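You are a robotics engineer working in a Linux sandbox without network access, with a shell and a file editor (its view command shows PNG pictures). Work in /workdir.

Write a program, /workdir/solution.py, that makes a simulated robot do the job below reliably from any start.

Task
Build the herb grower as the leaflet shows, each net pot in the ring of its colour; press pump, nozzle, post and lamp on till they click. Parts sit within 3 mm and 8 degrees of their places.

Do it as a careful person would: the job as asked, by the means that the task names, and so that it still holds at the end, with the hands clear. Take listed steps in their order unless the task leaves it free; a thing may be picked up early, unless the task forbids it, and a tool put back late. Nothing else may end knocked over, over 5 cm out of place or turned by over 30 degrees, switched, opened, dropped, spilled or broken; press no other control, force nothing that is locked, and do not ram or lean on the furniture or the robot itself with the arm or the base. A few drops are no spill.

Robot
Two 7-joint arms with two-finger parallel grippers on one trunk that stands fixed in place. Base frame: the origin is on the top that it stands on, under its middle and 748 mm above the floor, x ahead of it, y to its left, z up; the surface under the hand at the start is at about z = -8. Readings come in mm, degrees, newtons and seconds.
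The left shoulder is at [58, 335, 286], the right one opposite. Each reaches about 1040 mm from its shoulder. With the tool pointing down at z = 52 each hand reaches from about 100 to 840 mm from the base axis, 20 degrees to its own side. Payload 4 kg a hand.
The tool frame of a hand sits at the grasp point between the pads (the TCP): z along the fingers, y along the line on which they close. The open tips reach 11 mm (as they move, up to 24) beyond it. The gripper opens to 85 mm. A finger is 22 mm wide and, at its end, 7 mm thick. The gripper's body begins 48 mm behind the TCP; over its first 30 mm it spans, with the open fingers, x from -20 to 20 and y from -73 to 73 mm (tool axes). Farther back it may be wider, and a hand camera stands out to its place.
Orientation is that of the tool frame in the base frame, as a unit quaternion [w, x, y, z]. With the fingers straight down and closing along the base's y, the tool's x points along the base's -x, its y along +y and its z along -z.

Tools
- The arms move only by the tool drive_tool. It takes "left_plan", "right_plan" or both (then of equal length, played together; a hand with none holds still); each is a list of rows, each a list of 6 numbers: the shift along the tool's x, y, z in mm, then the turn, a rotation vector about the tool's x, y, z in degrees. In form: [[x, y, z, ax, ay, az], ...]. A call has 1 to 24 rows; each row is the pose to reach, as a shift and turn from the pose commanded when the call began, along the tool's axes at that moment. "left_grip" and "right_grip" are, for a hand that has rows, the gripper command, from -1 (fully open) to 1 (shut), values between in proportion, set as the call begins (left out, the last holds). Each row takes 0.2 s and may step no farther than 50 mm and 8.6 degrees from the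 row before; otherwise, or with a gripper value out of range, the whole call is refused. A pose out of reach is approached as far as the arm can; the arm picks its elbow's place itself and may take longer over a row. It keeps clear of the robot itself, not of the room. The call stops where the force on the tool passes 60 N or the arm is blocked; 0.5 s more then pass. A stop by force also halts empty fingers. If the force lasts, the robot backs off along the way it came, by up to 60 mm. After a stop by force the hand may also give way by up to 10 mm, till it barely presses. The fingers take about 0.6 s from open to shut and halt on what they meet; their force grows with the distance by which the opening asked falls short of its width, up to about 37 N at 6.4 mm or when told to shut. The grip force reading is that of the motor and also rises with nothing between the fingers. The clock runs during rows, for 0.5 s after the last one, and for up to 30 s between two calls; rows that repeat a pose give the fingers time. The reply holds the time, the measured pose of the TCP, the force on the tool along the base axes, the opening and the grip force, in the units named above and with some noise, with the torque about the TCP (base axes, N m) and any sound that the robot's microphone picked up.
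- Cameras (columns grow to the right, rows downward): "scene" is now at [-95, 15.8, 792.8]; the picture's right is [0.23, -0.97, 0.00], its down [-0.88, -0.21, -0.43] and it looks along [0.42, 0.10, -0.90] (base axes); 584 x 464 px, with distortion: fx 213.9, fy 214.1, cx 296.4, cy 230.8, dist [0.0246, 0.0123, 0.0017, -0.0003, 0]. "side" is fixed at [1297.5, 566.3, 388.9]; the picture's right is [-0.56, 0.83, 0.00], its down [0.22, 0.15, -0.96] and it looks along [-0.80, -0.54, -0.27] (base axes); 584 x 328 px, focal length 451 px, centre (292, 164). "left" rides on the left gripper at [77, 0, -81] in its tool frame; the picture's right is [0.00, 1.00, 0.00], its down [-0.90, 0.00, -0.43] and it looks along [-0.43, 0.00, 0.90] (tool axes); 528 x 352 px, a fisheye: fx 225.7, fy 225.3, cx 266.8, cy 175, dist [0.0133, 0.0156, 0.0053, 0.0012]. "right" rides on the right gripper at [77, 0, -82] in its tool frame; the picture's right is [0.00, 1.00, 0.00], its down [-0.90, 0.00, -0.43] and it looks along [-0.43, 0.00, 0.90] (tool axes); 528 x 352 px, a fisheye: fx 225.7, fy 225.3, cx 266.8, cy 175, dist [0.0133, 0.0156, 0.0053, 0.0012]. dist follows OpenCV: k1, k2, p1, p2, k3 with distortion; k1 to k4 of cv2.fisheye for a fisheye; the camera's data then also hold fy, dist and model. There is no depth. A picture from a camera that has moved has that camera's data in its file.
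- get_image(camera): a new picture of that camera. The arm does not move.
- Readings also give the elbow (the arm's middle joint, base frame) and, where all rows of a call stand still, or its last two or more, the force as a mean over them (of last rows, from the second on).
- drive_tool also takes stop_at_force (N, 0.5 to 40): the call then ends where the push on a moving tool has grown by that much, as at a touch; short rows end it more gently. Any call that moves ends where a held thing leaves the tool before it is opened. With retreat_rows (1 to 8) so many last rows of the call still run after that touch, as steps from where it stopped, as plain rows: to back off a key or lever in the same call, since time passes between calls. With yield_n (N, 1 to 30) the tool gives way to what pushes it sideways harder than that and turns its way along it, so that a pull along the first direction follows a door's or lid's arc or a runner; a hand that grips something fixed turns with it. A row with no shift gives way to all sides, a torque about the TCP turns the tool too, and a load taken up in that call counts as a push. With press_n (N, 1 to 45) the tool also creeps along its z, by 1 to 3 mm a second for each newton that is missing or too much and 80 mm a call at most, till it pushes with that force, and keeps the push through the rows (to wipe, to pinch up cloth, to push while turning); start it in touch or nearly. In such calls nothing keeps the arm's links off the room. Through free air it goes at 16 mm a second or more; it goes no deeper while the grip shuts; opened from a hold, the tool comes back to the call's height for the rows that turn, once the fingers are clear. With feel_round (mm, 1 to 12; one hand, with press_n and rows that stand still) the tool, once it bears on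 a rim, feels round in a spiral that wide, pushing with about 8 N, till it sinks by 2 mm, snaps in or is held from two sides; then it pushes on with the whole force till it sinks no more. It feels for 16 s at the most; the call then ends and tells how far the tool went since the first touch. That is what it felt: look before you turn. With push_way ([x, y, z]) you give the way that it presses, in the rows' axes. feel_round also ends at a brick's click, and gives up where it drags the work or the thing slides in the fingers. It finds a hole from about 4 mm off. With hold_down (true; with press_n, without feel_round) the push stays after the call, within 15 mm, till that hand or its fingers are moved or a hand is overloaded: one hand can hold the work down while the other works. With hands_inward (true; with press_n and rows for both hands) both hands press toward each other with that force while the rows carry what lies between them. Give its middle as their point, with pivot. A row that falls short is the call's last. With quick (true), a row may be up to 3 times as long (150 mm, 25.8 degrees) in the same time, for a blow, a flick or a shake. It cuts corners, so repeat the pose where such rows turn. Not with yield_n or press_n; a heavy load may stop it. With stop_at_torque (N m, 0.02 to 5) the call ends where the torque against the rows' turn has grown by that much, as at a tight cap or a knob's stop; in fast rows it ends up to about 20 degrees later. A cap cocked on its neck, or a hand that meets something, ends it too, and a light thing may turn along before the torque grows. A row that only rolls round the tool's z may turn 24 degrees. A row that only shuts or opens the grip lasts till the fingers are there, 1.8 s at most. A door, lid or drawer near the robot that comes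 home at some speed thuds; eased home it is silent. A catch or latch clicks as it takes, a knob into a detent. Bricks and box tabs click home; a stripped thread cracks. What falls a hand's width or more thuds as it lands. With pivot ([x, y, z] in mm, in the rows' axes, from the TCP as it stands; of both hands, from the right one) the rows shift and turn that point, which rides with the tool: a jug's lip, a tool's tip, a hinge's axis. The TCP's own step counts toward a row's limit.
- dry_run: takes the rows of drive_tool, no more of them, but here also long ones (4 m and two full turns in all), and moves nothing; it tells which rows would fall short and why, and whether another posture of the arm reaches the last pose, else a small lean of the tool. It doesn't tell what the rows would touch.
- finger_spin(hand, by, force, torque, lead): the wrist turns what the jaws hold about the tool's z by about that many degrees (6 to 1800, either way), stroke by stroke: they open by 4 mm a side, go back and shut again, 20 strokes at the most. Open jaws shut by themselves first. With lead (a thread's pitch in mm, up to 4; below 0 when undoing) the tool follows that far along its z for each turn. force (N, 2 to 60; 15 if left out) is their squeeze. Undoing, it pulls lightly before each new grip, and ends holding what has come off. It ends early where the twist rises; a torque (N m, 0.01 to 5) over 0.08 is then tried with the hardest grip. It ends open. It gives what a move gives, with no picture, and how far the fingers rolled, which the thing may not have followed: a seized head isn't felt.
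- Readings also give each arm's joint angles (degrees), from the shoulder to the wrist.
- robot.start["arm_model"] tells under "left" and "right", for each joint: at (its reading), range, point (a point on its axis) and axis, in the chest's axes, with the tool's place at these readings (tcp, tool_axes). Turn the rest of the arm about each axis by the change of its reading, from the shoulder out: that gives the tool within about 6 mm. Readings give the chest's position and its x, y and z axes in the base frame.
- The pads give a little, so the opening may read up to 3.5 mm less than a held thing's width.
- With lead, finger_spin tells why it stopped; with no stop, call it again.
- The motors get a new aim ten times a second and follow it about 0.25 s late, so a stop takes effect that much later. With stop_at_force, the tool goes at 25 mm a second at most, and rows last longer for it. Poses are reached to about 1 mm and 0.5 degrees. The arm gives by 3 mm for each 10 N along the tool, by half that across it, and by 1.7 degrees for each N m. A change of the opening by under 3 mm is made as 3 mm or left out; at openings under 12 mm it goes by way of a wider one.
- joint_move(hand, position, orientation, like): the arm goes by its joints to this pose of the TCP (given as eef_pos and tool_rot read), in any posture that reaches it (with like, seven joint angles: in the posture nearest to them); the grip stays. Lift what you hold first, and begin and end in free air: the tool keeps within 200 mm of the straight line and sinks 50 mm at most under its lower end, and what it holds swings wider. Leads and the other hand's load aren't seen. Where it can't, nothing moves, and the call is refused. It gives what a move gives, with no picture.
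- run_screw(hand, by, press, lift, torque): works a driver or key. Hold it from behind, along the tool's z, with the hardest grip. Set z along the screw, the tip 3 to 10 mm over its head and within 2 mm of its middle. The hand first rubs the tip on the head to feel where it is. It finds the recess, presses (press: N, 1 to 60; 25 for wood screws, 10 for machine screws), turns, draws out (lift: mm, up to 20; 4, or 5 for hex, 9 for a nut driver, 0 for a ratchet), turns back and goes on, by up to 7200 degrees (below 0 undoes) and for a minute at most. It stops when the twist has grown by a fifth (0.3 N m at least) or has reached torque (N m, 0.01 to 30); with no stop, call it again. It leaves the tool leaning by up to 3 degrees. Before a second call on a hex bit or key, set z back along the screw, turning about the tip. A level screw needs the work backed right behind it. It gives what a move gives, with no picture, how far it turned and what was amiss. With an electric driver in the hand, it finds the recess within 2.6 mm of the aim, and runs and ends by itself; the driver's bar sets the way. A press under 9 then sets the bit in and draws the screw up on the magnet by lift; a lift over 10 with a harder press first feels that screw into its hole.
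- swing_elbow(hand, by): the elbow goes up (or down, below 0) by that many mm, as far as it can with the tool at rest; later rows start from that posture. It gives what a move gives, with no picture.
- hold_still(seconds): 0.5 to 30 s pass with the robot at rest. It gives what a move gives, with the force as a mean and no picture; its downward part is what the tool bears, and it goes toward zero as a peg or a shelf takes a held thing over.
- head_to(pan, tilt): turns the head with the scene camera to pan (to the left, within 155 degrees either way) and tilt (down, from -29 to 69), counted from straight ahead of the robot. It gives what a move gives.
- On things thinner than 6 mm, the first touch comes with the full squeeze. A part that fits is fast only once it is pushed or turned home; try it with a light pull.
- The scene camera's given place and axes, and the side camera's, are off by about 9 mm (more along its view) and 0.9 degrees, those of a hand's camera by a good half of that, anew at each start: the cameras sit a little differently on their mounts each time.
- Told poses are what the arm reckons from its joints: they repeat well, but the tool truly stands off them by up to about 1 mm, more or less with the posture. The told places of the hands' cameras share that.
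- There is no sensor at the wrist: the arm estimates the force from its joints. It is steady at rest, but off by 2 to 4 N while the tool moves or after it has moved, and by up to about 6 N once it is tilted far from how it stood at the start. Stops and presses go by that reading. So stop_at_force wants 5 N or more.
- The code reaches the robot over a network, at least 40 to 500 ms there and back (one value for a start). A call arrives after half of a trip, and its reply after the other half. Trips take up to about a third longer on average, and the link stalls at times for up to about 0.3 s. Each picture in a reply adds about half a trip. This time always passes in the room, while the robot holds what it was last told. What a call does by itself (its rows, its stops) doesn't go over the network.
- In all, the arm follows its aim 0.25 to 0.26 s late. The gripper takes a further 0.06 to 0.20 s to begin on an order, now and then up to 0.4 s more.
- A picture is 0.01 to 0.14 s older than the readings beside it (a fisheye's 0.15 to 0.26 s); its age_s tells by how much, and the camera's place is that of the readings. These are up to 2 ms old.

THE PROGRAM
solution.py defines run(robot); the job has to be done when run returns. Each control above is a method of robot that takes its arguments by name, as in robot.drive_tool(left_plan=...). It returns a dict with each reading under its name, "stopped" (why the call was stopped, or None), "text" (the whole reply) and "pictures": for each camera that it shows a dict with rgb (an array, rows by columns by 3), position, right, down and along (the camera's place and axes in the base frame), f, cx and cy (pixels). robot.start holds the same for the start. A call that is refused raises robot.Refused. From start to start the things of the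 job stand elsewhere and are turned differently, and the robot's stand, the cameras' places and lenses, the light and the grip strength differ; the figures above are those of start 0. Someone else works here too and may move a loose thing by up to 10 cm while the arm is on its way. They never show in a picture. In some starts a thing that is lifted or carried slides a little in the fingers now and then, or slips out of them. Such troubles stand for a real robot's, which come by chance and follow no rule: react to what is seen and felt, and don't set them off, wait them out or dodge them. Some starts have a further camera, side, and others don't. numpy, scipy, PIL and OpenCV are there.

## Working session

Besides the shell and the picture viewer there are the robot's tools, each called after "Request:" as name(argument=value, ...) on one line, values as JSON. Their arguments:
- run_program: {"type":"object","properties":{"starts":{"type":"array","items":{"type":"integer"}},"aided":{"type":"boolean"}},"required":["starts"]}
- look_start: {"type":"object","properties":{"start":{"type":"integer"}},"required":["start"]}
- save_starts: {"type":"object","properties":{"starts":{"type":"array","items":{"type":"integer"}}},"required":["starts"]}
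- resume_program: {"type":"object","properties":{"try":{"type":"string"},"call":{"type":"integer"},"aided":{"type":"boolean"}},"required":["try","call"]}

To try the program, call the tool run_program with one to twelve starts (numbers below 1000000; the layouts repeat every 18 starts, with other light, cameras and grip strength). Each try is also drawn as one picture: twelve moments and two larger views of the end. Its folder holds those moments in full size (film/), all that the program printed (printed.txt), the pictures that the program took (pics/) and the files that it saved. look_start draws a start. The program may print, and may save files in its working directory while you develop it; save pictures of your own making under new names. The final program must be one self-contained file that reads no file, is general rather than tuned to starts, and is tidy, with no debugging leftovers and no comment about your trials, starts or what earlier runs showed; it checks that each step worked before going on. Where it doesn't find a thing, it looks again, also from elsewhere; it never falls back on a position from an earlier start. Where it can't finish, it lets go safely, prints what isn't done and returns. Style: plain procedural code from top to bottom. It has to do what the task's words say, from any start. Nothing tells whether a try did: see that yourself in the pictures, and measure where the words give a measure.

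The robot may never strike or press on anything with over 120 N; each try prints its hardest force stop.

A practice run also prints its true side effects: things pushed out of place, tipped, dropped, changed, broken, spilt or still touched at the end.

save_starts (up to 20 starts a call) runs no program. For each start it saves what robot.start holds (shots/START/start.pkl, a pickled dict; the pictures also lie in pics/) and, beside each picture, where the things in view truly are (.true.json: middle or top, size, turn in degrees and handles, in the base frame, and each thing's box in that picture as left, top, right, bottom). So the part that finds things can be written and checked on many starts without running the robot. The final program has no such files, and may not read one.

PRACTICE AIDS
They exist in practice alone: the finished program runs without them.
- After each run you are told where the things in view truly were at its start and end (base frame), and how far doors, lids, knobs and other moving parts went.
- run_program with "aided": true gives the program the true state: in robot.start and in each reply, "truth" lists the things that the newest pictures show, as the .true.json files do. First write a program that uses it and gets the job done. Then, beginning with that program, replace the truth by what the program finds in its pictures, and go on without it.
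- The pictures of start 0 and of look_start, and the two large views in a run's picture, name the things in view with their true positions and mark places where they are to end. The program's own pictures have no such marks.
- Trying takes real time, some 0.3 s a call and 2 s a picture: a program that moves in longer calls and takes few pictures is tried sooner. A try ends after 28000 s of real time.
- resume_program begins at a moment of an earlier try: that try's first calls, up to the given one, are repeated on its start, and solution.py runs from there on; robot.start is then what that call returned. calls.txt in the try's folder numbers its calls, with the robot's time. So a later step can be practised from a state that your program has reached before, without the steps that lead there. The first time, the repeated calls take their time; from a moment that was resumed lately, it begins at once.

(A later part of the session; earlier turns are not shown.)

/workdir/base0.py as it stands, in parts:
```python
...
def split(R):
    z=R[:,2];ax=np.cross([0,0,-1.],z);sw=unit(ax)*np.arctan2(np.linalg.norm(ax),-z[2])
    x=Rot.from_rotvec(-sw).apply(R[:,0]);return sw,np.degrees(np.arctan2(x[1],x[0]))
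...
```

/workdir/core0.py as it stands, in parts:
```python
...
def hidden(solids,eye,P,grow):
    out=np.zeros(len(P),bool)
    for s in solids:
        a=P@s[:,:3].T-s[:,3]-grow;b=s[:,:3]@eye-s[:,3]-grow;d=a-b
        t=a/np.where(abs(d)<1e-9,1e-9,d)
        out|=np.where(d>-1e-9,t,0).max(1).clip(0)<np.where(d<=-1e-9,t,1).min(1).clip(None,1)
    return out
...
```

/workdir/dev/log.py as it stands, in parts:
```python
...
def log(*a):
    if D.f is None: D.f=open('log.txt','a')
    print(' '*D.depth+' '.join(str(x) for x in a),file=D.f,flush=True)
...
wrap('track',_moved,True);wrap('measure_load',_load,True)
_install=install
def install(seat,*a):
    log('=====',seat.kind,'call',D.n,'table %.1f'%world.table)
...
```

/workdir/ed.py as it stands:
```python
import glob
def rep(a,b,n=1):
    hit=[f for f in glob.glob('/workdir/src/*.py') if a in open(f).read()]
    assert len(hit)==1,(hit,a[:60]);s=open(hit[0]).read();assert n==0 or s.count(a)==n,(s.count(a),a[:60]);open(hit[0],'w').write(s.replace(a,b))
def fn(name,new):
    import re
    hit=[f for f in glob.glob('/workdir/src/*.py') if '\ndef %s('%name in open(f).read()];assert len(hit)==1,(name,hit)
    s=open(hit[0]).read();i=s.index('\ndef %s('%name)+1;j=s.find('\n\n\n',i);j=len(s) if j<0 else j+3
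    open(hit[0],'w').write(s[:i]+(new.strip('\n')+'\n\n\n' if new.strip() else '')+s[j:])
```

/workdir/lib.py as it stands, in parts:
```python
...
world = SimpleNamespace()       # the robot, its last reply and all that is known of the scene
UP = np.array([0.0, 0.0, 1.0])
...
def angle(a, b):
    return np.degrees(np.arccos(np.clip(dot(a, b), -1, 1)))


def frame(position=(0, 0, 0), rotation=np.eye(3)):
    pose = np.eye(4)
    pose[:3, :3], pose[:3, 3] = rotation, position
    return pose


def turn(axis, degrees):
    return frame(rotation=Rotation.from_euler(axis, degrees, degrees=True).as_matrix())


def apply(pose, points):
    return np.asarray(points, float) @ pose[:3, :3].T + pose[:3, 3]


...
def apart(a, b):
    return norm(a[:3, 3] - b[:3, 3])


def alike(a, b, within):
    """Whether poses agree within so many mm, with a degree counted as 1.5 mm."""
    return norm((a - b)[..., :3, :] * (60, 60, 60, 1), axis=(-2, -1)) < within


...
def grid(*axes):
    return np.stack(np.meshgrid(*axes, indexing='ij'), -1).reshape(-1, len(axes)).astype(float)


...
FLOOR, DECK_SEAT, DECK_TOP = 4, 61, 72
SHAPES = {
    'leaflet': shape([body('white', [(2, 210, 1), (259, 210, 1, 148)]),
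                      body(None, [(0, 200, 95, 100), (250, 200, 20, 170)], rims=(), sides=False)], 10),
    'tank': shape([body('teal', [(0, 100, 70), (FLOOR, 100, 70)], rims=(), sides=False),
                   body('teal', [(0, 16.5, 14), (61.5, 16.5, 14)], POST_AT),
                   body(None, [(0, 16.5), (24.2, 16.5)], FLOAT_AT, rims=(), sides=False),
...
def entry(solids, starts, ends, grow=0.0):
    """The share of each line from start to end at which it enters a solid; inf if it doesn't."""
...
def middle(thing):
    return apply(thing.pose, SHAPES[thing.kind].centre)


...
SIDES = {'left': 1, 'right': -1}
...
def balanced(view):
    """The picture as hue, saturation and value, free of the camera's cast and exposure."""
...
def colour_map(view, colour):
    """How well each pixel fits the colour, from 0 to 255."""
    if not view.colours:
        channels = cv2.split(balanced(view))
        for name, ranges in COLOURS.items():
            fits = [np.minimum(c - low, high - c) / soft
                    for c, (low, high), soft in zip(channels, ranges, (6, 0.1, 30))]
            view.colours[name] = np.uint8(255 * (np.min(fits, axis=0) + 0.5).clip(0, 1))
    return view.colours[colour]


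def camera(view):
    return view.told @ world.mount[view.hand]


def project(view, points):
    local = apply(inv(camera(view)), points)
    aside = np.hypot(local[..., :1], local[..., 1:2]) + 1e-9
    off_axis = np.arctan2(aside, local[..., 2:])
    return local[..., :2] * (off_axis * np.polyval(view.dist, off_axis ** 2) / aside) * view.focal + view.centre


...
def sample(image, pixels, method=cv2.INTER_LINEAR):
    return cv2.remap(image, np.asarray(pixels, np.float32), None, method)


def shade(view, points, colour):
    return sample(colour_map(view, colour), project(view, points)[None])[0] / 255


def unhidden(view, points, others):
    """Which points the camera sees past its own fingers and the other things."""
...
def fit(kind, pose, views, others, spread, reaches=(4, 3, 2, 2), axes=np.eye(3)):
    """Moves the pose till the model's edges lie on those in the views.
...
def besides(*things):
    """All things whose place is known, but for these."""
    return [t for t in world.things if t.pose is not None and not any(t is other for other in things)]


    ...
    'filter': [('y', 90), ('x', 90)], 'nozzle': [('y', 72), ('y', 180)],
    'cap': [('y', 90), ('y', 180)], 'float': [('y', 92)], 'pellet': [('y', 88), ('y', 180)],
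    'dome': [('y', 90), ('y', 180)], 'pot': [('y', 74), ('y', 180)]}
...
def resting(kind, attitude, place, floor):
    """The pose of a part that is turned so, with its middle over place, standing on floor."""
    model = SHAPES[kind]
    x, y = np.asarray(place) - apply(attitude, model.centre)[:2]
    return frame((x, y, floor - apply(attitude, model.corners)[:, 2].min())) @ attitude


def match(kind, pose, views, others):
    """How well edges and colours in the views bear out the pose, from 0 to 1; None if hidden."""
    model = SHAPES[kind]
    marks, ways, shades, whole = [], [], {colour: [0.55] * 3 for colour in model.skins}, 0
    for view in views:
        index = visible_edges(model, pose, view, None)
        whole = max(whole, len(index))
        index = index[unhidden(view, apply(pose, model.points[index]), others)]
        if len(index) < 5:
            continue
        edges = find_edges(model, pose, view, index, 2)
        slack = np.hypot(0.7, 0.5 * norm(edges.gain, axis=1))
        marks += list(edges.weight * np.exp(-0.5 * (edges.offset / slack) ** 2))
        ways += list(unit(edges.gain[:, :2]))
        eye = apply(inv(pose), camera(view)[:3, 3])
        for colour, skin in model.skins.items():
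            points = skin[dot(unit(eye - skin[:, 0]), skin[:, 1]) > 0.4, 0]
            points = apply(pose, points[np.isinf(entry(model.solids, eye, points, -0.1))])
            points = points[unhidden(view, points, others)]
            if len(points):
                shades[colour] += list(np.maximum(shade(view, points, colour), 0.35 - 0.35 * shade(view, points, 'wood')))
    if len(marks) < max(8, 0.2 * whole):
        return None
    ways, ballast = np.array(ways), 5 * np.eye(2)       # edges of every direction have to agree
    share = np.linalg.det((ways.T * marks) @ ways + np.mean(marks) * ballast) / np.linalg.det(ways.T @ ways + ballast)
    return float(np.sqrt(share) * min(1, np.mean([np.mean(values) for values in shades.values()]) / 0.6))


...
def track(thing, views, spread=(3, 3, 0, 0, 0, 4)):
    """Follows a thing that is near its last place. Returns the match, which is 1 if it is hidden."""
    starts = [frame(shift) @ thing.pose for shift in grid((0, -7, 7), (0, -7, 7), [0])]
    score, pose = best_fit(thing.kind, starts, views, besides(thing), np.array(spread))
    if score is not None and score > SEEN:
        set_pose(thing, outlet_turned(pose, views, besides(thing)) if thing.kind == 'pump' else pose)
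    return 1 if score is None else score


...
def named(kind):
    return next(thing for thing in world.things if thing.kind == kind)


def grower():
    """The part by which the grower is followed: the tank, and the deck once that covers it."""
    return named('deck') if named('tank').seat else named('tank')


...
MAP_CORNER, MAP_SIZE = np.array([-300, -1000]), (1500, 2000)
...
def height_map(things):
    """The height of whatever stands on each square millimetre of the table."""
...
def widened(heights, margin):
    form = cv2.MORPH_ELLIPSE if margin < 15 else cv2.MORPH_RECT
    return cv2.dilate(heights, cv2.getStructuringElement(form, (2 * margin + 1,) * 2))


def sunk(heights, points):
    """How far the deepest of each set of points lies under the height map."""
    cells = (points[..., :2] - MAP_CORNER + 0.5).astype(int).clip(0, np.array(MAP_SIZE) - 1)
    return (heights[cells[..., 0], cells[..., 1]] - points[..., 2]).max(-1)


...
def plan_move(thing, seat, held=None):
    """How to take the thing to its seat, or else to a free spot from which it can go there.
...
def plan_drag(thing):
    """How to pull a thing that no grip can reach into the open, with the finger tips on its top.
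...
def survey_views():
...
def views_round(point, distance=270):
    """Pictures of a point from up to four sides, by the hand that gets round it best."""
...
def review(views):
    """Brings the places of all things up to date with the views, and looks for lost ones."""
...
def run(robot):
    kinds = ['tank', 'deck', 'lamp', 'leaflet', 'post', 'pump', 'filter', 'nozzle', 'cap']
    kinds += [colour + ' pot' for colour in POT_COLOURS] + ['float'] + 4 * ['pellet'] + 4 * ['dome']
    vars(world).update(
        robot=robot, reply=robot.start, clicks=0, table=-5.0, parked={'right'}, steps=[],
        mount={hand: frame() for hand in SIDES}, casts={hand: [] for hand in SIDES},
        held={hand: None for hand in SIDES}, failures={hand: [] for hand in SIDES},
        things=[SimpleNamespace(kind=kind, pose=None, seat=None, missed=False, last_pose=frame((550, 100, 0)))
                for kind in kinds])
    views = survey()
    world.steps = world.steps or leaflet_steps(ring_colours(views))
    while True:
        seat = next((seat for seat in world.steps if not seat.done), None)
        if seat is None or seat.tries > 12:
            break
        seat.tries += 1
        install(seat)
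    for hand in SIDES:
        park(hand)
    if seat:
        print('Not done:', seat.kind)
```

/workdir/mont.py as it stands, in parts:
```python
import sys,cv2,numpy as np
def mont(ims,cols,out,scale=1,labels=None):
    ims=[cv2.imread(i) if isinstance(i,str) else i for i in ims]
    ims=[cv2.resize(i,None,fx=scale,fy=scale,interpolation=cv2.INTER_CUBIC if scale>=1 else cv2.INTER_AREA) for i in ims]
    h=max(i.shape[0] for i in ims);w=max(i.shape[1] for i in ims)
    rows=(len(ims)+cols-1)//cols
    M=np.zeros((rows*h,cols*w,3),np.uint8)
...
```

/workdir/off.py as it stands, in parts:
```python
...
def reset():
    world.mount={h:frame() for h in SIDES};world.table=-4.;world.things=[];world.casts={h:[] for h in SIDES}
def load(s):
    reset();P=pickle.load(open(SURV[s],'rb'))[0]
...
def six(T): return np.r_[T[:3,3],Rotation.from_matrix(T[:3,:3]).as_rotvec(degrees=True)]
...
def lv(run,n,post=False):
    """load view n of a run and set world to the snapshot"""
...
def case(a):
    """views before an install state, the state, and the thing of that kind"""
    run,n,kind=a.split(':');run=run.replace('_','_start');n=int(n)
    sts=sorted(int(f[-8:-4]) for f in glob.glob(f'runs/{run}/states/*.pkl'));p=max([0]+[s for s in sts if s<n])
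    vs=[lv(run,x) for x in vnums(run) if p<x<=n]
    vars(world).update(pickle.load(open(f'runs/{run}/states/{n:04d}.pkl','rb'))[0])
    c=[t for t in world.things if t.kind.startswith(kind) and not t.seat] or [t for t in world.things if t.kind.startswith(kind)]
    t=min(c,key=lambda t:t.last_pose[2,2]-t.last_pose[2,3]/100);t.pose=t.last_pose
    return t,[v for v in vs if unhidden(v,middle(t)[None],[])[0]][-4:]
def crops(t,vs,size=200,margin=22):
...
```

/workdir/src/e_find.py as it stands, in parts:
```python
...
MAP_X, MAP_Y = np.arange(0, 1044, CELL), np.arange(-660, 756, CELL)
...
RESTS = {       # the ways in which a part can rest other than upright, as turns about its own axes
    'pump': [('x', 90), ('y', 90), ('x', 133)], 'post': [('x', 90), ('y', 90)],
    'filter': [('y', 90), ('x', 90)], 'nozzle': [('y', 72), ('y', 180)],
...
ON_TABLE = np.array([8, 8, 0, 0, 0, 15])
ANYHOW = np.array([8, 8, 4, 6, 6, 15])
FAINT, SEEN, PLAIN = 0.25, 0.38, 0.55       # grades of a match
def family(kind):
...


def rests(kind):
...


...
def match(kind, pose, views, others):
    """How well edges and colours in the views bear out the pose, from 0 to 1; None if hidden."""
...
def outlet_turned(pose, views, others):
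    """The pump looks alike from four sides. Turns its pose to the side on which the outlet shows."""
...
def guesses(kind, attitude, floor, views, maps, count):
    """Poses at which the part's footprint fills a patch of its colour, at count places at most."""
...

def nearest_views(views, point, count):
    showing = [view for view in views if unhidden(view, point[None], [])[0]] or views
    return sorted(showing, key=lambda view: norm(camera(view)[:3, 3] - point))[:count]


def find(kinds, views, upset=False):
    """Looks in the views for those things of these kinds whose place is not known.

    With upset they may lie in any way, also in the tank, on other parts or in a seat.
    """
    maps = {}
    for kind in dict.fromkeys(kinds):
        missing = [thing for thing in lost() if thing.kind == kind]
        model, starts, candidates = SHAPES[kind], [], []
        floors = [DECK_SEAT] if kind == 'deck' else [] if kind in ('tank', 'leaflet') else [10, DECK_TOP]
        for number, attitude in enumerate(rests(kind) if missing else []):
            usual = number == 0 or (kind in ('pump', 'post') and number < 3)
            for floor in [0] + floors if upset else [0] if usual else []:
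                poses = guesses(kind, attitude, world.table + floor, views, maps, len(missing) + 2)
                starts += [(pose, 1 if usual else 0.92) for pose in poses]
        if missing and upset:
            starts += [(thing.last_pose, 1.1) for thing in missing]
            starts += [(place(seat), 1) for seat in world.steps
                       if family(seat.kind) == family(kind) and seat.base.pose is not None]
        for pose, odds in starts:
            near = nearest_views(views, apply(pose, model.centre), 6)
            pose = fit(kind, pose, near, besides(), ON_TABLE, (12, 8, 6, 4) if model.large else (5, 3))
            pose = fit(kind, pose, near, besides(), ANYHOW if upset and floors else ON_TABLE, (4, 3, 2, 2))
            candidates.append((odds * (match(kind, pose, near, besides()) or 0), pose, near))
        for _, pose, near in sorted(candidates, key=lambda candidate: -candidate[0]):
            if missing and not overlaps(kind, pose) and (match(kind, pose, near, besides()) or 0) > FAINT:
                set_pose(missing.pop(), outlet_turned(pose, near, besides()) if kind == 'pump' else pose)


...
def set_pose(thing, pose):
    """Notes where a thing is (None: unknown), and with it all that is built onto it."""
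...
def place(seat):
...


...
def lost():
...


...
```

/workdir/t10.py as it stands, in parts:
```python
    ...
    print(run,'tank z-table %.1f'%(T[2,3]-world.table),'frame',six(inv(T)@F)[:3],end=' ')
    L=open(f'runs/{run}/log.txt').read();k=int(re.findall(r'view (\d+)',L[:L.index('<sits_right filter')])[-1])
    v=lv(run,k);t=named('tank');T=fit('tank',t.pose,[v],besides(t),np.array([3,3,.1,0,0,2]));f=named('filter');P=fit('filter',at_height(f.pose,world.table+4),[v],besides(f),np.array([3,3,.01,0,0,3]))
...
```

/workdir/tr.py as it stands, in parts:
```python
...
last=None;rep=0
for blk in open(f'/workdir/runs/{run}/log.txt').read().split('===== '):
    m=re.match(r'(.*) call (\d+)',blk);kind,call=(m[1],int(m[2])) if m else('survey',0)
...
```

View /workdir/v/a.png

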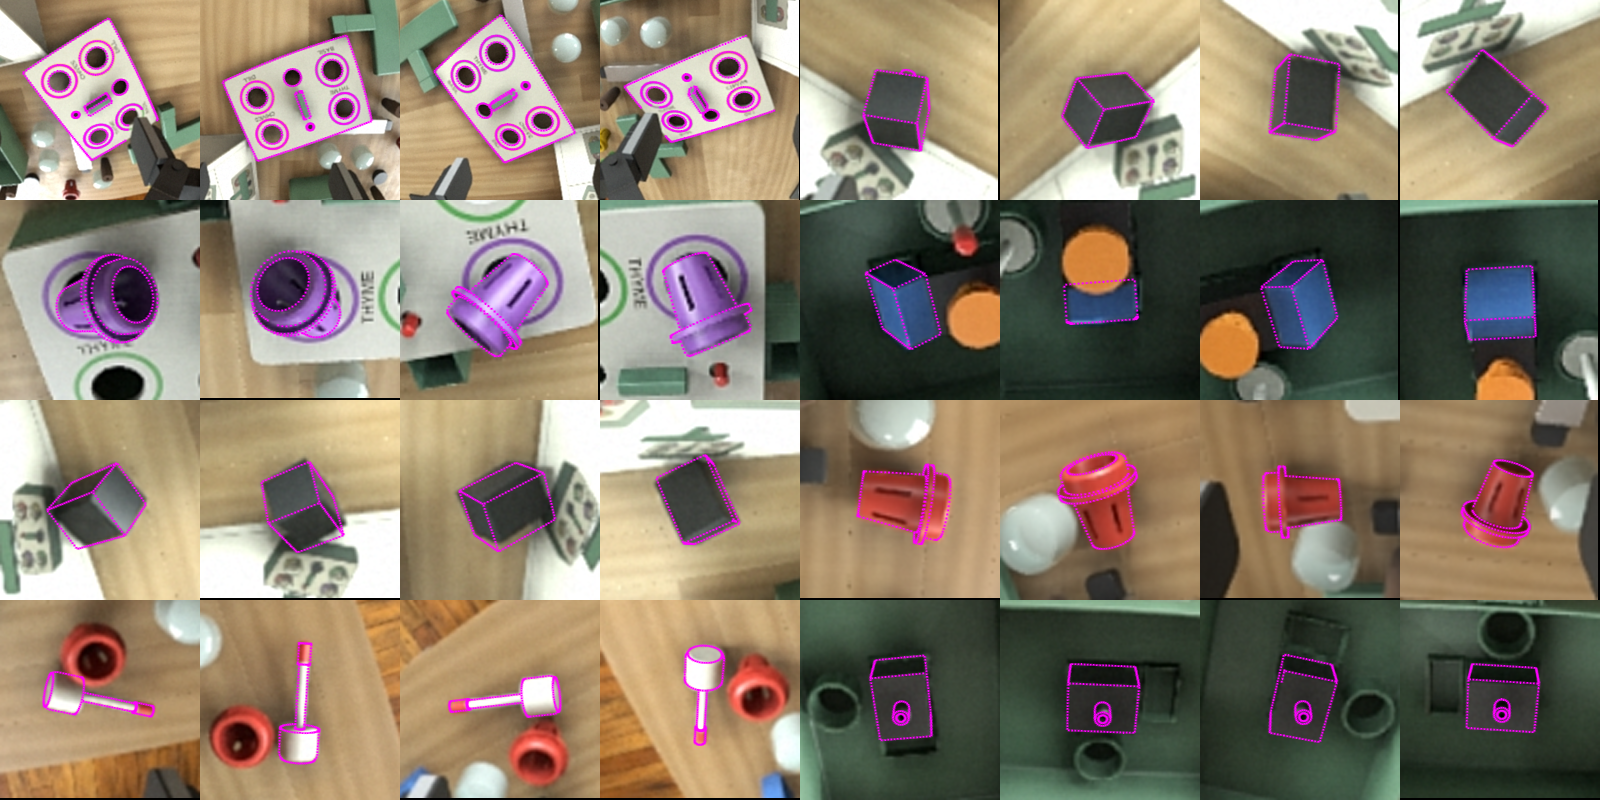

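```bash
cd /workdir && python - <<'E'
from ed import *
rep("[('x', 90), ('y', 90), ('x', 133)], 'post'","[('x', 90), ('y', 90), ('x', 132), ('y', 142)], 'post'")
fn('find','''
def jiggled(hubs, size, radius):
    """The poses, each shifted and turned at random by about size mm at that radius."""
    steps = world.chance.normal(0, size, (len(hubs), 6))
    hubs = np.array(hubs)
    hubs[:, :3, 3] += steps[:, :3] / 2
    hubs[:, :3, :3] = Rotation.from_rotvec(steps[:, 3:] / radius).as_matrix() @ hubs[:, :3, :3]
    return hubs


def colour_fits(kind, centre, views):
    """Poses of any attitude near the centre at which the part has its colour in all views."""
    model, steps = SHAPES[kind], np.arange(-24, 25)
    colour, cell = next(iter(model.skins)), (model.radius + 30) / 24
    slabs = (centre + cell * grid(steps, steps, steps)).reshape(7, -1, 3)
    fill = np.mean([[np.where(unhidden(view, slab, besides()), shade(view, slab, colour), 0.5) for slab in slabs]
                    for view in views], axis=0) * (slabs[..., 2] > world.table)
    fill = fill.reshape(49, 49, 49) ** 2
    probes = np.c_[0.9 * (world.chance.permutation(model.points)[:100] - model.centre), np.ones(100)]
    hubs = np.array([frame(rotation=r) for r in Rotation.from_quat(world.chance.normal(size=(300, 4))).as_matrix()])
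    scores = np.zeros(len(hubs))
    for size in np.geomspace(14, 1, 90):
        trials = jiggled(hubs, size, model.radius)
        marks = ndimage.map_coordinates(fill, np.moveaxis(trials[:, :3] @ probes.T, 1, 0) / cell + 24, order=1)
        better = marks.mean(1) > scores
        hubs[better], scores[better] = trials[better], marks.mean(1)[better]
    return list(frame(centre) @ hubs[np.argsort(-scores)[:120:3]] @ frame(-model.centre))


def leaning(kind, pose, views):
    """The match and pose of a part near this pose, if it may lean on things in any way."""
    model = SHAPES[kind]
    starts = [] if model.large else colour_fits(kind, apply(pose, model.centre), views)
    best = match(kind, pose, views, besides()) or 0, pose
    for _ in range(len(starts) + 40):
        hub = frame(model.centre)
        pose = starts.pop() if starts else jiggled([best[1] @ hub], 8, model.radius)[0] @ inv(hub)
        for reaches in (6, 4, 3), (3, 2, 2):
            pose = fit(kind, pose, views, besides(), np.array([5, 5, 5, 20, 20, 20]), reaches)
        score = match(kind, pose, views, besides()) or 0
        if score > best[0] + 0.02:
            best = score, pose
    return best


def possible(kind, pose, heights):
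    """Whether a part could be there: over the table, borne by something and not inside another."""
    model = SHAPES[kind]
    centre = apply(pose, model.centre)
    if any(norm(middle(other) - centre) < 12 for other in besides() if not SHAPES[other.kind].large):
        return False
    if any(norm(middle(other) - centre) < 20 for other in besides() if other.kind == kind):
        return False
    over = world.table_top[np.ix_(abs(MAP_X - centre[0]) < 25, abs(MAP_Y - centre[1]) < 25)].any()
    return model.large or (over and sunk(heights, apply(pose, model.points)) > -6)


def find(kinds, views, upset=False):
    """Looks in the views for those things of these kinds whose place is not known.

    With upset they may lie in any way, also in the tank, on other parts or in a seat.
    """
    maps = {}
    for kind in dict.fromkeys(kinds):
        missing = [thing for thing in lost() if thing.kind == kind]
        if not missing:
            continue
        model, starts, candidates = SHAPES[kind], [], []
        heights, falls = widened(height_map(besides()), 3), upset and kind not in ('tank', 'leaflet')
        for number, attitude in enumerate(rests(kind)):
            usual = number == 0 or (kind in ('pump', 'post') and number < 3)
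            for floor in ([0, DECK_SEAT] if kind == 'deck' else [0, 8, DECK_TOP]) if falls else [0] if usual else []:
                starts += guesses(kind, attitude, world.table + floor, views, maps, len(missing) + 2)
        if upset:
            starts += [thing.last_pose for thing in missing]
            starts += [place(seat) for seat in world.steps
                       if family(seat.kind) == family(kind) and seat.base.pose is not None]
        for pose in starts:
            near = nearest_views(views, apply(pose, model.centre), 6)
            pose = fit(kind, pose, near, besides(), ON_TABLE, (12, 8, 6, 4) if model.large else (5, 3))
            pose = fit(kind, pose, near, besides(), ANYHOW if falls else ON_TABLE, (4, 3, 2, 2))
            if len(near) > 1:
                candidates.append((match(kind, pose, near, besides()) or 0, pose, near))
        for thing in missing:
            candidates = [c for c in sorted(candidates, key=lambda c: -c[0]) if possible(kind, c[1], heights)]
            leaders = candidates[:1]
            if falls and leaders:
                rivals = [c for c in candidates if apart(c[1], leaders[0][1]) > 50 and leaders[0][0] < PLAIN]
                leaders += [(*leaning(kind, pose, near), near) for _, pose, near in leaders + rivals[:1]]
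            score, pose, near = max((c for c in leaders if possible(kind, c[1], heights)),
                                    key=lambda c: c[0], default=(0, None, None))
            if score > (SEEN if falls else FAINT):
                set_pose(thing, outlet_turned(pose, near, besides()) if kind == 'pump' else pose)
''')
fn('overlaps','')
fn('nearest_views','''
def nearest_views(views, point, count):
    showing = [view for view in views if unhidden(view, point[None], [])[0]]
    return sorted(showing, key=lambda view: norm(camera(view)[:3, 3] - point))[:count]
''')
rep("""steps=[],
""","""steps=[],
        chance=np.random.default_rng(0), table_top=np.ones((len(MAP_X), len(MAP_Y)), bool),
""")
s=open('off.py').read()
s=s.replace("world.casts={h:[] for h in SIDES}\n","world.casts={h:[] for h in SIDES};world.table_top=np.ones((len(MAP_X),len(MAP_Y)),bool)\nworld.chance=np.random.default_rng(0)\n")
open('off.py','w').write(s)
E
tail -5 src/e_find.py | cat -A | cut -c1-60
cat > t14.py <<'E'
from off import *
import re
# replay searches: t14.py run:state:kind ...
ims=[];L=[]
for a in sys.argv[1:]:
    run,n,kind=a.split(':');run=run.replace('_','_start');n=int(n)
    t,_=case(a);old=t.pose
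    sts=sorted(int(f[-8:-4]) for f in glob.glob(f'runs/{run}/states/*.pkl'));p=max([0]+[s for s in sts if s<n])
    blk=open(f'runs/{run}/log.txt').read().split(f' call {p} ')[1].split('=====')[0];blk=blk[blk.find('>search'):] if '>search' in blk else blk
    ns=[int(x) for x in re.findall(r'view (\d+) ',blk)];ns=ns if '>search' in blk else ns[-4:]
    st=dict(vars(world));vs=[lv(run,x) for x in ns];vars(world).update(st)
    t.seat=None;t.pose=None;t.last_pose=frame((500,0,90));t0=time.time()
    find([t.kind],vs,True)
    if t.pose is None: print(a,len(vs),'not found %.0fs'%(time.time()-t0));continue
    near=nearest_views(vs,middle(t),6)
    print(a,len(vs),'old %.2f new %.2f'%(match(t.kind,old,near,besides(t)) or 0,match(t.kind,t.pose,near,besides(t))),'tilt %.0f'%angle(t.pose[:3,2],UP),(middle(t)-apply(old,SHAPES[t.kind].centre)).round(),'%.0fs'%(time.time()-t0))
    ims+=crops(t,near[:1]+near[2:3]);L+=[a[4:]]*2
mont(ims,8,'v/a.png',1,L)
E
python t14.py 016_12:306:deck 016_10:92:pump 016_10:124:pump 016_8:378:purple 016_8:238:filter 016_4:57:pump 016_4:162:nozzle 016_4:209:nozzle 016_7:560:cap 016_8:619:pellet 016_8:641:pellet 016_8:837:pellet 016_8:894:pellet 016_9:58:pump
```

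```text
        hues.append(cv2.cvtColor(np.float32([[np.median(rati
    misfit = np.subtract.outer(hues, [np.mean(COLOURS[colour
    return [POT_COLOURS[k] for k in linear_sum_assignment(ab
$
$
016_12:306:deck 4 old 0.40 new 0.82 tilt 9 [-1.  0.  8.] 10s
016_10:92:pump 4 old 0.37 new 0.70 tilt 143 [ 5. -4. -6.] 13s
016_10:124:pump 4 old 0.34 new 0.71 tilt 142 [ 5. -4. -6.] 15s
016_8:378:purple 4 old 0.42 new 0.78 tilt 55 [-4.  5. 22.] 14s
016_8:238:filter 4 old 0.46 new 0.78 tilt 26 [ 0. -1.  1.] 11s
016_4:57:pump 4 old 0.39 new 0.58 tilt 1 [-6.  0.  7.] 17s
016_4:162:nozzle 4 old 0.54 new 0.61 tilt 111 [ 150. -499.  -72.] 4s
016_4:209:nozzle 4 not found 2s
016_7:560:cap 4 old 0.35 new 0.93 tilt 31 [ -39. -160.  -63.] 8s
016_8:619:pellet 4 not found 2s
016_8:641:pellet 4 old 0.76 new 0.76 tilt 90 [0. 0. 0.] 6s
016_8:837:pellet 4 old 0.65 new 0.82 tilt 90 [ 0. -0.  1.] 5s
016_8:894:pellet 4 not found 4s
016_9:58:pump 4 old 0.52 new 0.39 tilt 14 [ 29. -57.   5.] 23s
```

View /workdir/v/a.png

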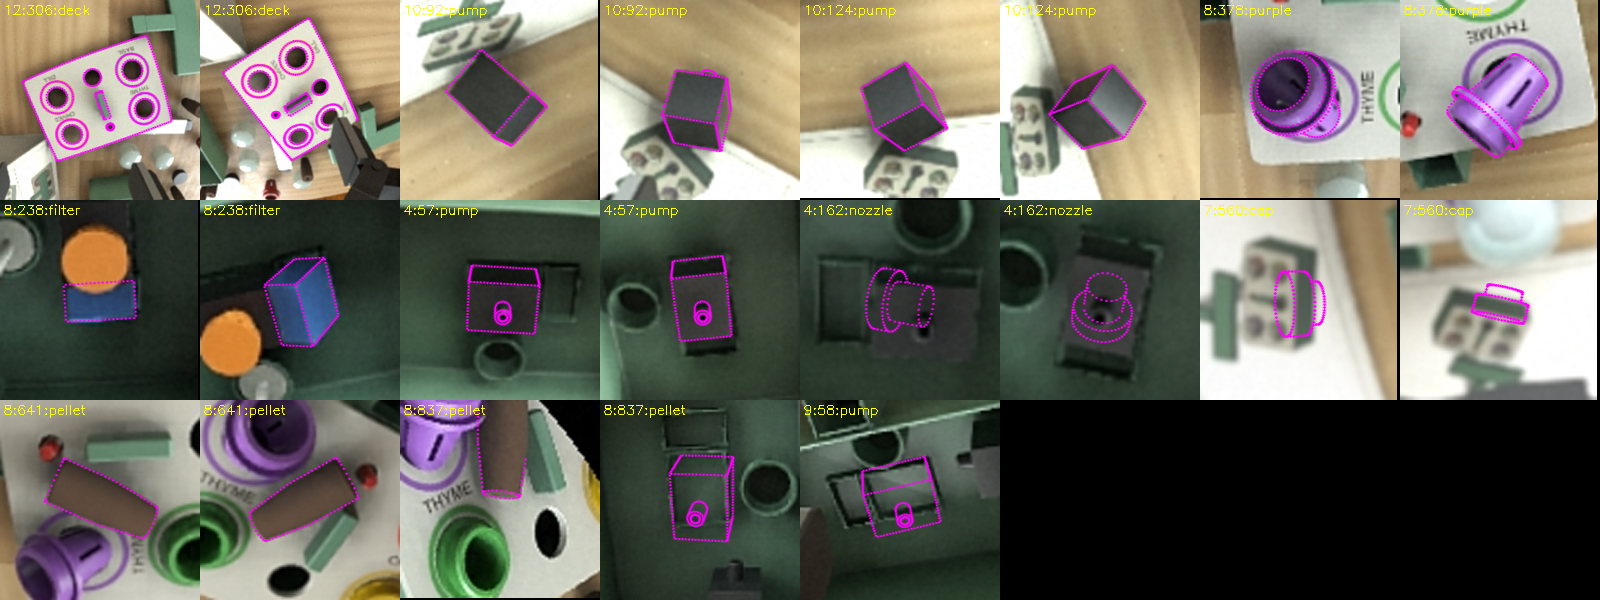

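```bash
cd /workdir && cat > t15.py <<'E'
from off import *
ims=[]
for a in '016_9:58:pump','016_4:57:pump':
    t,vs=case(a);c=middle(t);t.pose=None;maps={}
    for att in rests('pump')[:3]:
        for fl in 0,8:
            G=guesses('pump',att,world.table+fl,vs,maps,3)
            print(fl,len(G),sorted({int(norm(apply(g,SHAPES['pump'].centre)-c)) for g in G}))
    for v in vs[:2]:
        ims.append(v.rgb[...,::-1].astype(np.uint8));ims.append(cv2.merge([colour_map(v,'dark'),colour_map(v,'teal'),colour_map(v,'dark')]))
        h=balanced(v);print(sample(h,project(v,np.array([c+(0,0,14),apply(named('tank').pose,(50,0,4)),apply(named('tank').pose,(-60,-30,4))]))[None]))
mont(ims,4,'v/a.png',.75)
E
python t15.py
```

```text
0 20 [15, 18, 64, 65, 140, 143]
8 20 [9, 11, 17, 137, 140, 163, 165, 166, 167]
0 23 [12, 14, 16, 22, 131, 134, 137, 140, 143, 146, 161, 162, 163, 165, 167, 170, 173, 174]
8 23 [2, 5, 8, 9, 10, 13, 16, 128, 131, 137, 140, 157, 158, 159, 164, 167, 168]
0 19 [9, 11, 13, 16, 17, 20, 21, 162, 165, 167, 170, 171, 175, 176, 179, 181, 182]
8 20 [4, 10, 11, 15, 16, 19, 160, 161, 162, 166, 167, 169, 170, 347, 350, 352, 353, 354, 359, 361]
[[[291.9    0.01  58.35]
  [146.5    0.07  78.64]
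  [120.     0.23  40.95]]]
[[[-16.11   0.01  59.27]
  [128.15   0.07  75.34]
  [117.15   0.22  51.97]]]
0 22 [80, 83, 84, 88, 89, 91, 92, 163, 165, 166, 167]
8 22 [79, 81, 83, 84, 86, 88, 163, 164, 166]
0 22 [77, 78, 80, 83, 85, 86, 88, 89, 92, 96, 160, 163, 166, 170, 172, 174]
8 20 [74, 77, 79, 80, 81, 84, 89, 148, 150, 151, 153, 156, 158, 159, 162, 164, 165, 169, 170]
0 18 [150, 153, 155, 158, 161, 162, 165, 169, 170, 171, 231, 234, 237, 239, 242, 248]
8 17 [149, 154, 155, 158, 159, 160, 163, 165, 167, 228, 232, 235, 236, 238, 239]
[[[313.6    0.03  47.99]
  [129.64   0.21  63.76]
  [117.62   0.21  54.74]]]
[[[  0.56   0.03  39.08]
  [124.96   0.22  59.37]
  [123.08   0.21  55.09]]]
```

View /workdir/v/a.png

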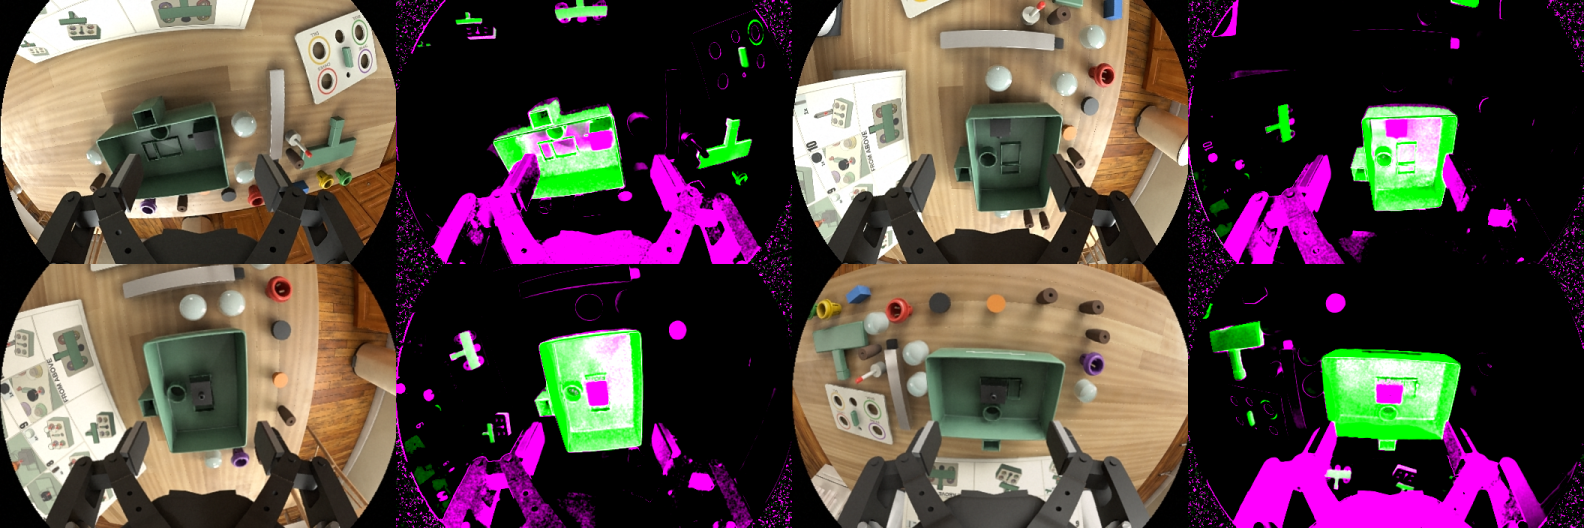

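```bash
cd /workdir && python - <<'E'
from ed import *
rep("""            view.colours[name] = np.uint8(255 * (np.min(fits, axis=0) + 0.5).clip(0, 1))
""","""            view.colours[name] = np.uint8(255 * (np.min(fits, axis=0) + 0.5).clip(0, 1))
        view.colours['dark'] = np.minimum(view.colours['dark'], 255 - view.colours['teal'])
""")
rep('''def match(kind, pose, views, others):
    """How well edges and colours in the views bear out the pose, from 0 to 1; None if hidden."""''','''def match(kind, pose, views, others, wary=False):
    """How well edges and colours in the views bear out the pose, from 0 to 1; None if hidden.

    With wary, the more of it is hidden the lower the mark, down to 0.
    """''')
rep("for colour in model.skins}, 0\n","for colour in model.skins}, [0]\n")
rep("        whole = max(whole, len(index))\n","        whole.append(len(index))\n")
rep("""    if len(marks) < max(8, 0.2 * whole):
        return None
""","""    if len(marks) < max(8, 0.2 * max(whole)):
        return 0 if wary else None
""")
rep("""    return float(np.sqrt(share) * min(1,""","""    share *= min(1, 2 * len(marks) / sum(whole)) if wary else 1
    return float(np.sqrt(share) * min(1,""")
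rep("match(kind, pose, views, besides()) or 0","match(kind, pose, views, besides(), True)",2)
rep("match(kind, pose, near, besides()) or 0","match(kind, pose, near, besides(), falls)")
E
python t14.py 016_8:378:purple 016_8:238:filter 016_4:57:pump 016_9:58:pump 016_9:175:pump 016_4:162:nozzle 016_4:209:nozzle 016_7:560:cap 016_7:573:cap 016_7:629:cap
```

```text
016_8:378:purple 4 old 0.42 new 0.77 tilt 55 [-4.  5. 22.] 13s
016_8:238:filter 4 old 0.46 new 0.79 tilt 152 [-0. -1.  0.] 10s
016_4:57:pump 4 old 0.39 new 0.58 tilt 1 [-6.  0.  7.] 14s
016_9:58:pump 4 old 0.52 new 0.62 tilt 91 [-0. -0. -1.] 14s
016_9:175:pump 4 old 0.52 new 0.53 tilt 90 [-0.  0. -0.] 17s
016_4:162:nozzle 4 not found 4s
016_4:209:nozzle 4 not found 1s
016_7:560:cap 4 old 0.27 new 0.72 tilt 57 [ 297. -201.  -67.] 8s
016_7:573:cap 4 old 0.44 new 0.69 tilt 17 [-50.  -8.   2.] 7s
016_7:629:cap 4 old 0.57 new 0.69 tilt 56 [ 98. -76. -65.] 10s
```

View /workdir/v/a.png

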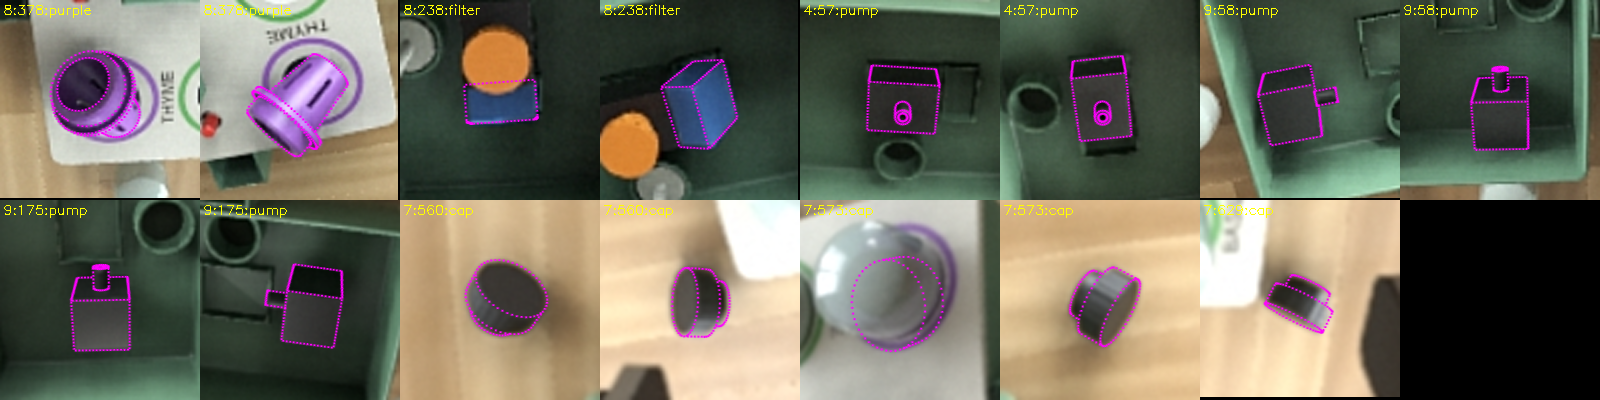

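```bash
cd /workdir && cat > sc.py <<'E'
import re,glob,sys,numpy as np,collections
S=collections.defaultdict(list)
for p in sys.argv[1:]:
  for f in glob.glob(f'runs/{p}*/log.txt'):
    for l in open(f):
        m=re.match(r'\s*<track (.*?) ([01]\.\d+) ',l)
        if m: S['track '+m[1].split()[-1]].append(float(m[2]))
        m=re.match(r'\s*<sits_right (.*?) (True|False) ([01]\.\d+) ([01]\.\d+)',l)
        if m: S['sits '+m[1].split()[-1]].append(float(m[3]));S['sits-loose '+m[1].split()[-1]].append(float(m[3])-float(m[4]))
for k in sorted(S): print(k,len(S[k]),np.percentile(S[k],[1,5,15,50,90]).round(2))
E
python sc.py 014 016
```

```text
sits cap 6 [0.62 0.63 0.66 0.73 0.82]
sits deck 6 [0.65 0.67 0.72 0.78 0.81]
sits dome 52 [0.43 0.5  0.54 0.6  0.64]
sits filter 9 [0.25 0.3  0.4  0.77 0.85]
sits float 7 [0.75 0.75 0.76 0.79 0.82]
sits lamp 4 [0.74 0.74 0.75 0.76 0.8 ]
sits nozzle 10 [0.07 0.09 0.27 0.66 0.73]
sits pellet 26 [0.21 0.24 0.25 0.63 0.7 ]
sits post 4 [0.57 0.59 0.63 0.72 0.75]
sits pot 23 [0.64 0.65 0.68 0.72 0.79]
sits pump 5 [0.37 0.37 0.38 0.48 0.53]
sits-loose cap 6 [0.11 0.12 0.13 0.21 0.26]
sits-loose deck 6 [-0.03  0.01  0.11  0.23  0.4 ]
sits-loose dome 52 [-0.    0.03  0.08  0.17  0.25]
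sits-loose filter 9 [-0.47 -0.41 -0.23 -0.02  0.06]
sits-loose float 7 [0.03 0.04 0.05 0.06 0.07]
sits-loose lamp 4 [0.33 0.34 0.36 0.4  0.4 ]
sits-loose nozzle 10 [-0.21 -0.21 -0.19 -0.02  0.05]
sits-loose pellet 26 [-0.09 -0.08 -0.05  0.07  0.18]
sits-loose post 4 [0.09 0.09 0.09 0.1  0.15]
sits-loose pot 23 [0.05 0.06 0.1  0.2  0.32]
sits-loose pump 5 [-0.03 -0.03 -0.02 -0.01  0.01]
track -0.0 15 [0. 0. 0. 0. 0.]
track cap 91 [0.08 0.52 0.68 0.79 0.86]
track d[-0.0 7 [0. 0. 0. 0. 0.]
track d[0.0 48 [0. 0. 0. 0. 0.]
track deck 355 [0.35 0.59 0.73 0.8  0.85]
track dome 298 [0.28 0.51 0.55 0.69 0.84]
track filter 32 [0.63 0.7  0.73 0.78 0.86]
track float 45 [0.43 0.59 0.67 0.73 0.81]
track lamp 100 [0.49 0.55 0.58 0.66 0.76]
track leaflet 50 [0.18 0.24 0.59 0.82 0.95]
track nozzle 50 [0.   0.   0.03 0.72 0.82]
track pellet 326 [0.4  0.49 0.57 0.78 0.87]
track post 151 [0.37 0.45 0.54 0.65 0.75]
track pot 162 [0.17 0.57 0.61 0.71 0.8 ]
track pump 73 [0.04 0.13 0.27 0.56 0.75]
track tank 282 [0.38 0.47 0.56 0.7  0.78]
track |-0.0 40 [0. 0. 0. 0. 0.]
track |0.0 26 [0. 0. 0. 0. 0.]
```

```bash
cd /workdir && python - <<'E'
from ed import *
rep("'cap': [('y', 90), ('y', 180)]","'cap': [('y', 90), ('y', 57), ('y', 180)]")
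fn('possible','''
def possible(kind, pose, heights):
    """Whether a part could be there: over the table, borne by something and not inside another."""
    model = SHAPES[kind]
    if model.large:
        return True
    (x, y, _), points = apply(pose, model.centre), apply(pose, model.points)
    core = (points + points.mean(0)) / 2
    for other in besides():
        nests = {family(kind), family(other.kind)} in ({'pellet', 'pot'}, {'pellet', 'dome'}, {'nozzle', 'pump'})
        if norm(middle(other) - core.mean(0)) < 45 and not nests and not SHAPES[other.kind].large:
            local = apply(inv(other.pose), core)
            if np.isfinite(entry(SHAPES[other.kind].solids, local, local)).mean() > 0.1:
                return False
    return world.table_top[np.ix_(abs(MAP_X - x) < 25, abs(MAP_Y - y) < 25)].any() and sunk(heights, points) > -6


def right_way_up(kind, pose, views, others):
    """Picks among the poses that look almost or wholly alike."""
    if kind == 'filter' and pose[2, 2] < -0.1:
        return pose @ frame(2 * SHAPES[kind].centre) @ turn('x', 180)
    return outlet_turned(pose, views, others) if kind == 'pump' else pose
''')
rep("""            score, pose, near = max((c for c in leaders if possible(kind, c[1], heights)),
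                                    key=lambda c: c[0], default=(0, None, None))
            if score > (SEEN if falls else FAINT):
                set_pose(thing, outlet_turned(pose, near, besides()) if kind == 'pump' else pose)""",
"""            thing.mark, pose, near = max((c for c in leaders if possible(kind, c[1], heights)),
                                         key=lambda c: c[0], default=(0, None, None))
            if thing.mark > (SEEN if falls else FAINT):
                set_pose(thing, right_way_up(kind, pose, near, besides()))""")
rep("""        set_pose(thing, outlet_turned(pose, views, besides(thing)) if thing.kind == 'pump' else pose)
""","""        thing.mark = score
        set_pose(thing, right_way_up(thing.kind, pose, views, besides(thing)))
""")
rep("seat=None, missed=False,","seat=None, mark=0, missed=False,")
fn('search','''
def look_round(thing):
    """Finds the thing anew in views round its last place, and returns these."""
    x, y, _ = apply(thing.last_pose, SHAPES[thing.kind].centre)
    views = views_round(np.array([x, y, world.table + 35]))
    if thing is not grower() and not thing.seat:
        set_pose(thing, None)
    review(views)
    return views


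def search(thing):
    """Looks round where the thing was last, and all over the table unless it shows plainly there."""
    views = look_round(thing)
    if thing.pose is None or (thing.mark < 0.5 and not SHAPES[thing.kind].large):
        set_pose(thing, None)
        review(views + survey_views())
        look_round(thing)
''')
s=open('dev/log.py').read()
s=s.replace("_install=install\n","""_find=find
def find(kinds,views,upset=False):
    m=lost();t=time.process_time();_find(kinds,views,upset)
    for x in m:
        if upset and x.kind in kinds: log('FOUND',x.kind,'%d%%'%(100*x.mark),six(x.pose),'v%d'%len(views))
_install=install
""",1)
open('dev/log.py','w').write(s)
E
cat > t16.py <<'E'
from off import *
# grip feasibility after random falls: t16.py n kinds...
rng=np.random.default_rng(1)
RUNS=['014_start1','014_start2','014_start3','014_start5','016_start7']
def states(kind):
    out=[]
    for r in RUNS:
        for f in sorted(glob.glob(f'runs/{r}/states/*.pkl')):
            st=pickle.load(open(f,'rb'))[0];s=next(s for s in st['steps'] if not s.done)
            if family(s.kind)==kind and s.tries==1: out.append(f)
    return out
def fall(f):
    vars(world).update(pickle.load(open(f,'rb'))[0]);world.failures={h:[] for h in SIDES}
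    seat=next(s for s in world.steps if not s.done);c=[t for t in world.things if t.kind==seat.kind and not t.seat];t=c[rng.integers(len(c))]
    H=height_map(besides(t));a,b=t.pose[:2,3].copy(),place(seat)[:2,3];m=SHAPES[t.kind]
    while True:
        u=max(0,rng.uniform(-.4,1));p=a+(b-a)*u+rng.normal(0,30,2);R=rests(t.kind);k=rng.integers(len(R))
        fl=H[tuple((p-MAP_CORNER).astype(int))];w=int(round(fl-world.table))
        where='table' if w<2 else 'tank' if w<7 else 'deck' if abs(w-72)<2 and named('tank').seat else None
        if not where: continue
        T=resting(t.kind,turn('z',rng.uniform(0,360))@R[k],p,fl)
        if sunk(H,apply(T,m.points))<1: t.pose=t.last_pose=T;return t,seat,where,k
if __name__=='__main__':
  for kind in sys.argv[2:]:
    F=states(kind);out={};t0=time.time()
    for i in range(int(sys.argv[1])):
        t,seat,where,k=fall(F[i%len(F)]);r=''
        for n in range(4):
            p=plan_move(t,seat)
            if p: r+='s' if p.seat else 'r';break
            d=plan_drag(t)
            if not d: r+='X';break
            r+='d';t.pose=t.last_pose=frame(d[2])@t.pose
        out.setdefault(where,[]).append(f'{k}{r}')
    print(kind,{w:' '.join(sorted(v)) for w,v in out.items()},'%.0fs'%(time.time()-t0),flush=True)
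E
(python t16.py 20 pump nozzle float filter > v/o1.txt 2>&1 &  python t16.py 20 pot pellet dome cap > v/o2.txt 2>&1; wait); cat v/o1.txt v/o2.txt
```

```text
pump {'table': '0s 0s 1dddd 1r 1r 1r 2dddd 2dr 2r 2r 3ddr 3dr 3dr 3r 3r 3r 4dddd 4dddd', 'tank': '0r 4dddd'} 87s
nozzle {'table': '0s 0s 0s 0s 1dddd 1dr 1r 1r 1r 2dddd 2dddd 2dddd 2dddd 2dddd 2dddd', 'tank': '0r 0s 1ddr 1r 2dddd'} 112s
float {'tank': '0s 0s 0s 0s 0s 0s 0s 1dddd', 'table': '0s 0s 0s 0s 0s 0s 0s 1dr 1r 1r 1r 1r'} 33s
filter {'tank': '0s 1dddd 2dddd', 'table': '0dddd 0ds 0r 0s 0s 0s 1r 1r 1r 2dddd 2dddd 2dr 2dr 2dr 2r 2r 2r'} 89s
pot {'table': '0r 0s 0s 0s 0s 0s 1r 1r 1r 1r 2dddd 2dddd 2dddd 2dddd 2dddd 2dddd 2dddd 2dddd', 'deck': '1s 2dddd'} 107s
pellet {'table': '0s 0s 0s 0s 0s 0s 0s 1r 1r 1r 1r 1r 2r 2r 2r 2r 2r', 'deck': '2r 2r 2r'} 30s
dome {'table': '0s 0s 0s 0s 0s 0s 0s 0s 0s 1r 1r 1r 1r 2r 2r 2r 2r 2r', 'deck': '2r 2r'} 24s
cap {'table': '0s 0s 0s 0s 0s 1r 1r 1r 2r 2r 2r 2s 2s 3dddd 3dddd 3dddd 3dddd', 'deck': '0s 0s 0s'} 61s
```

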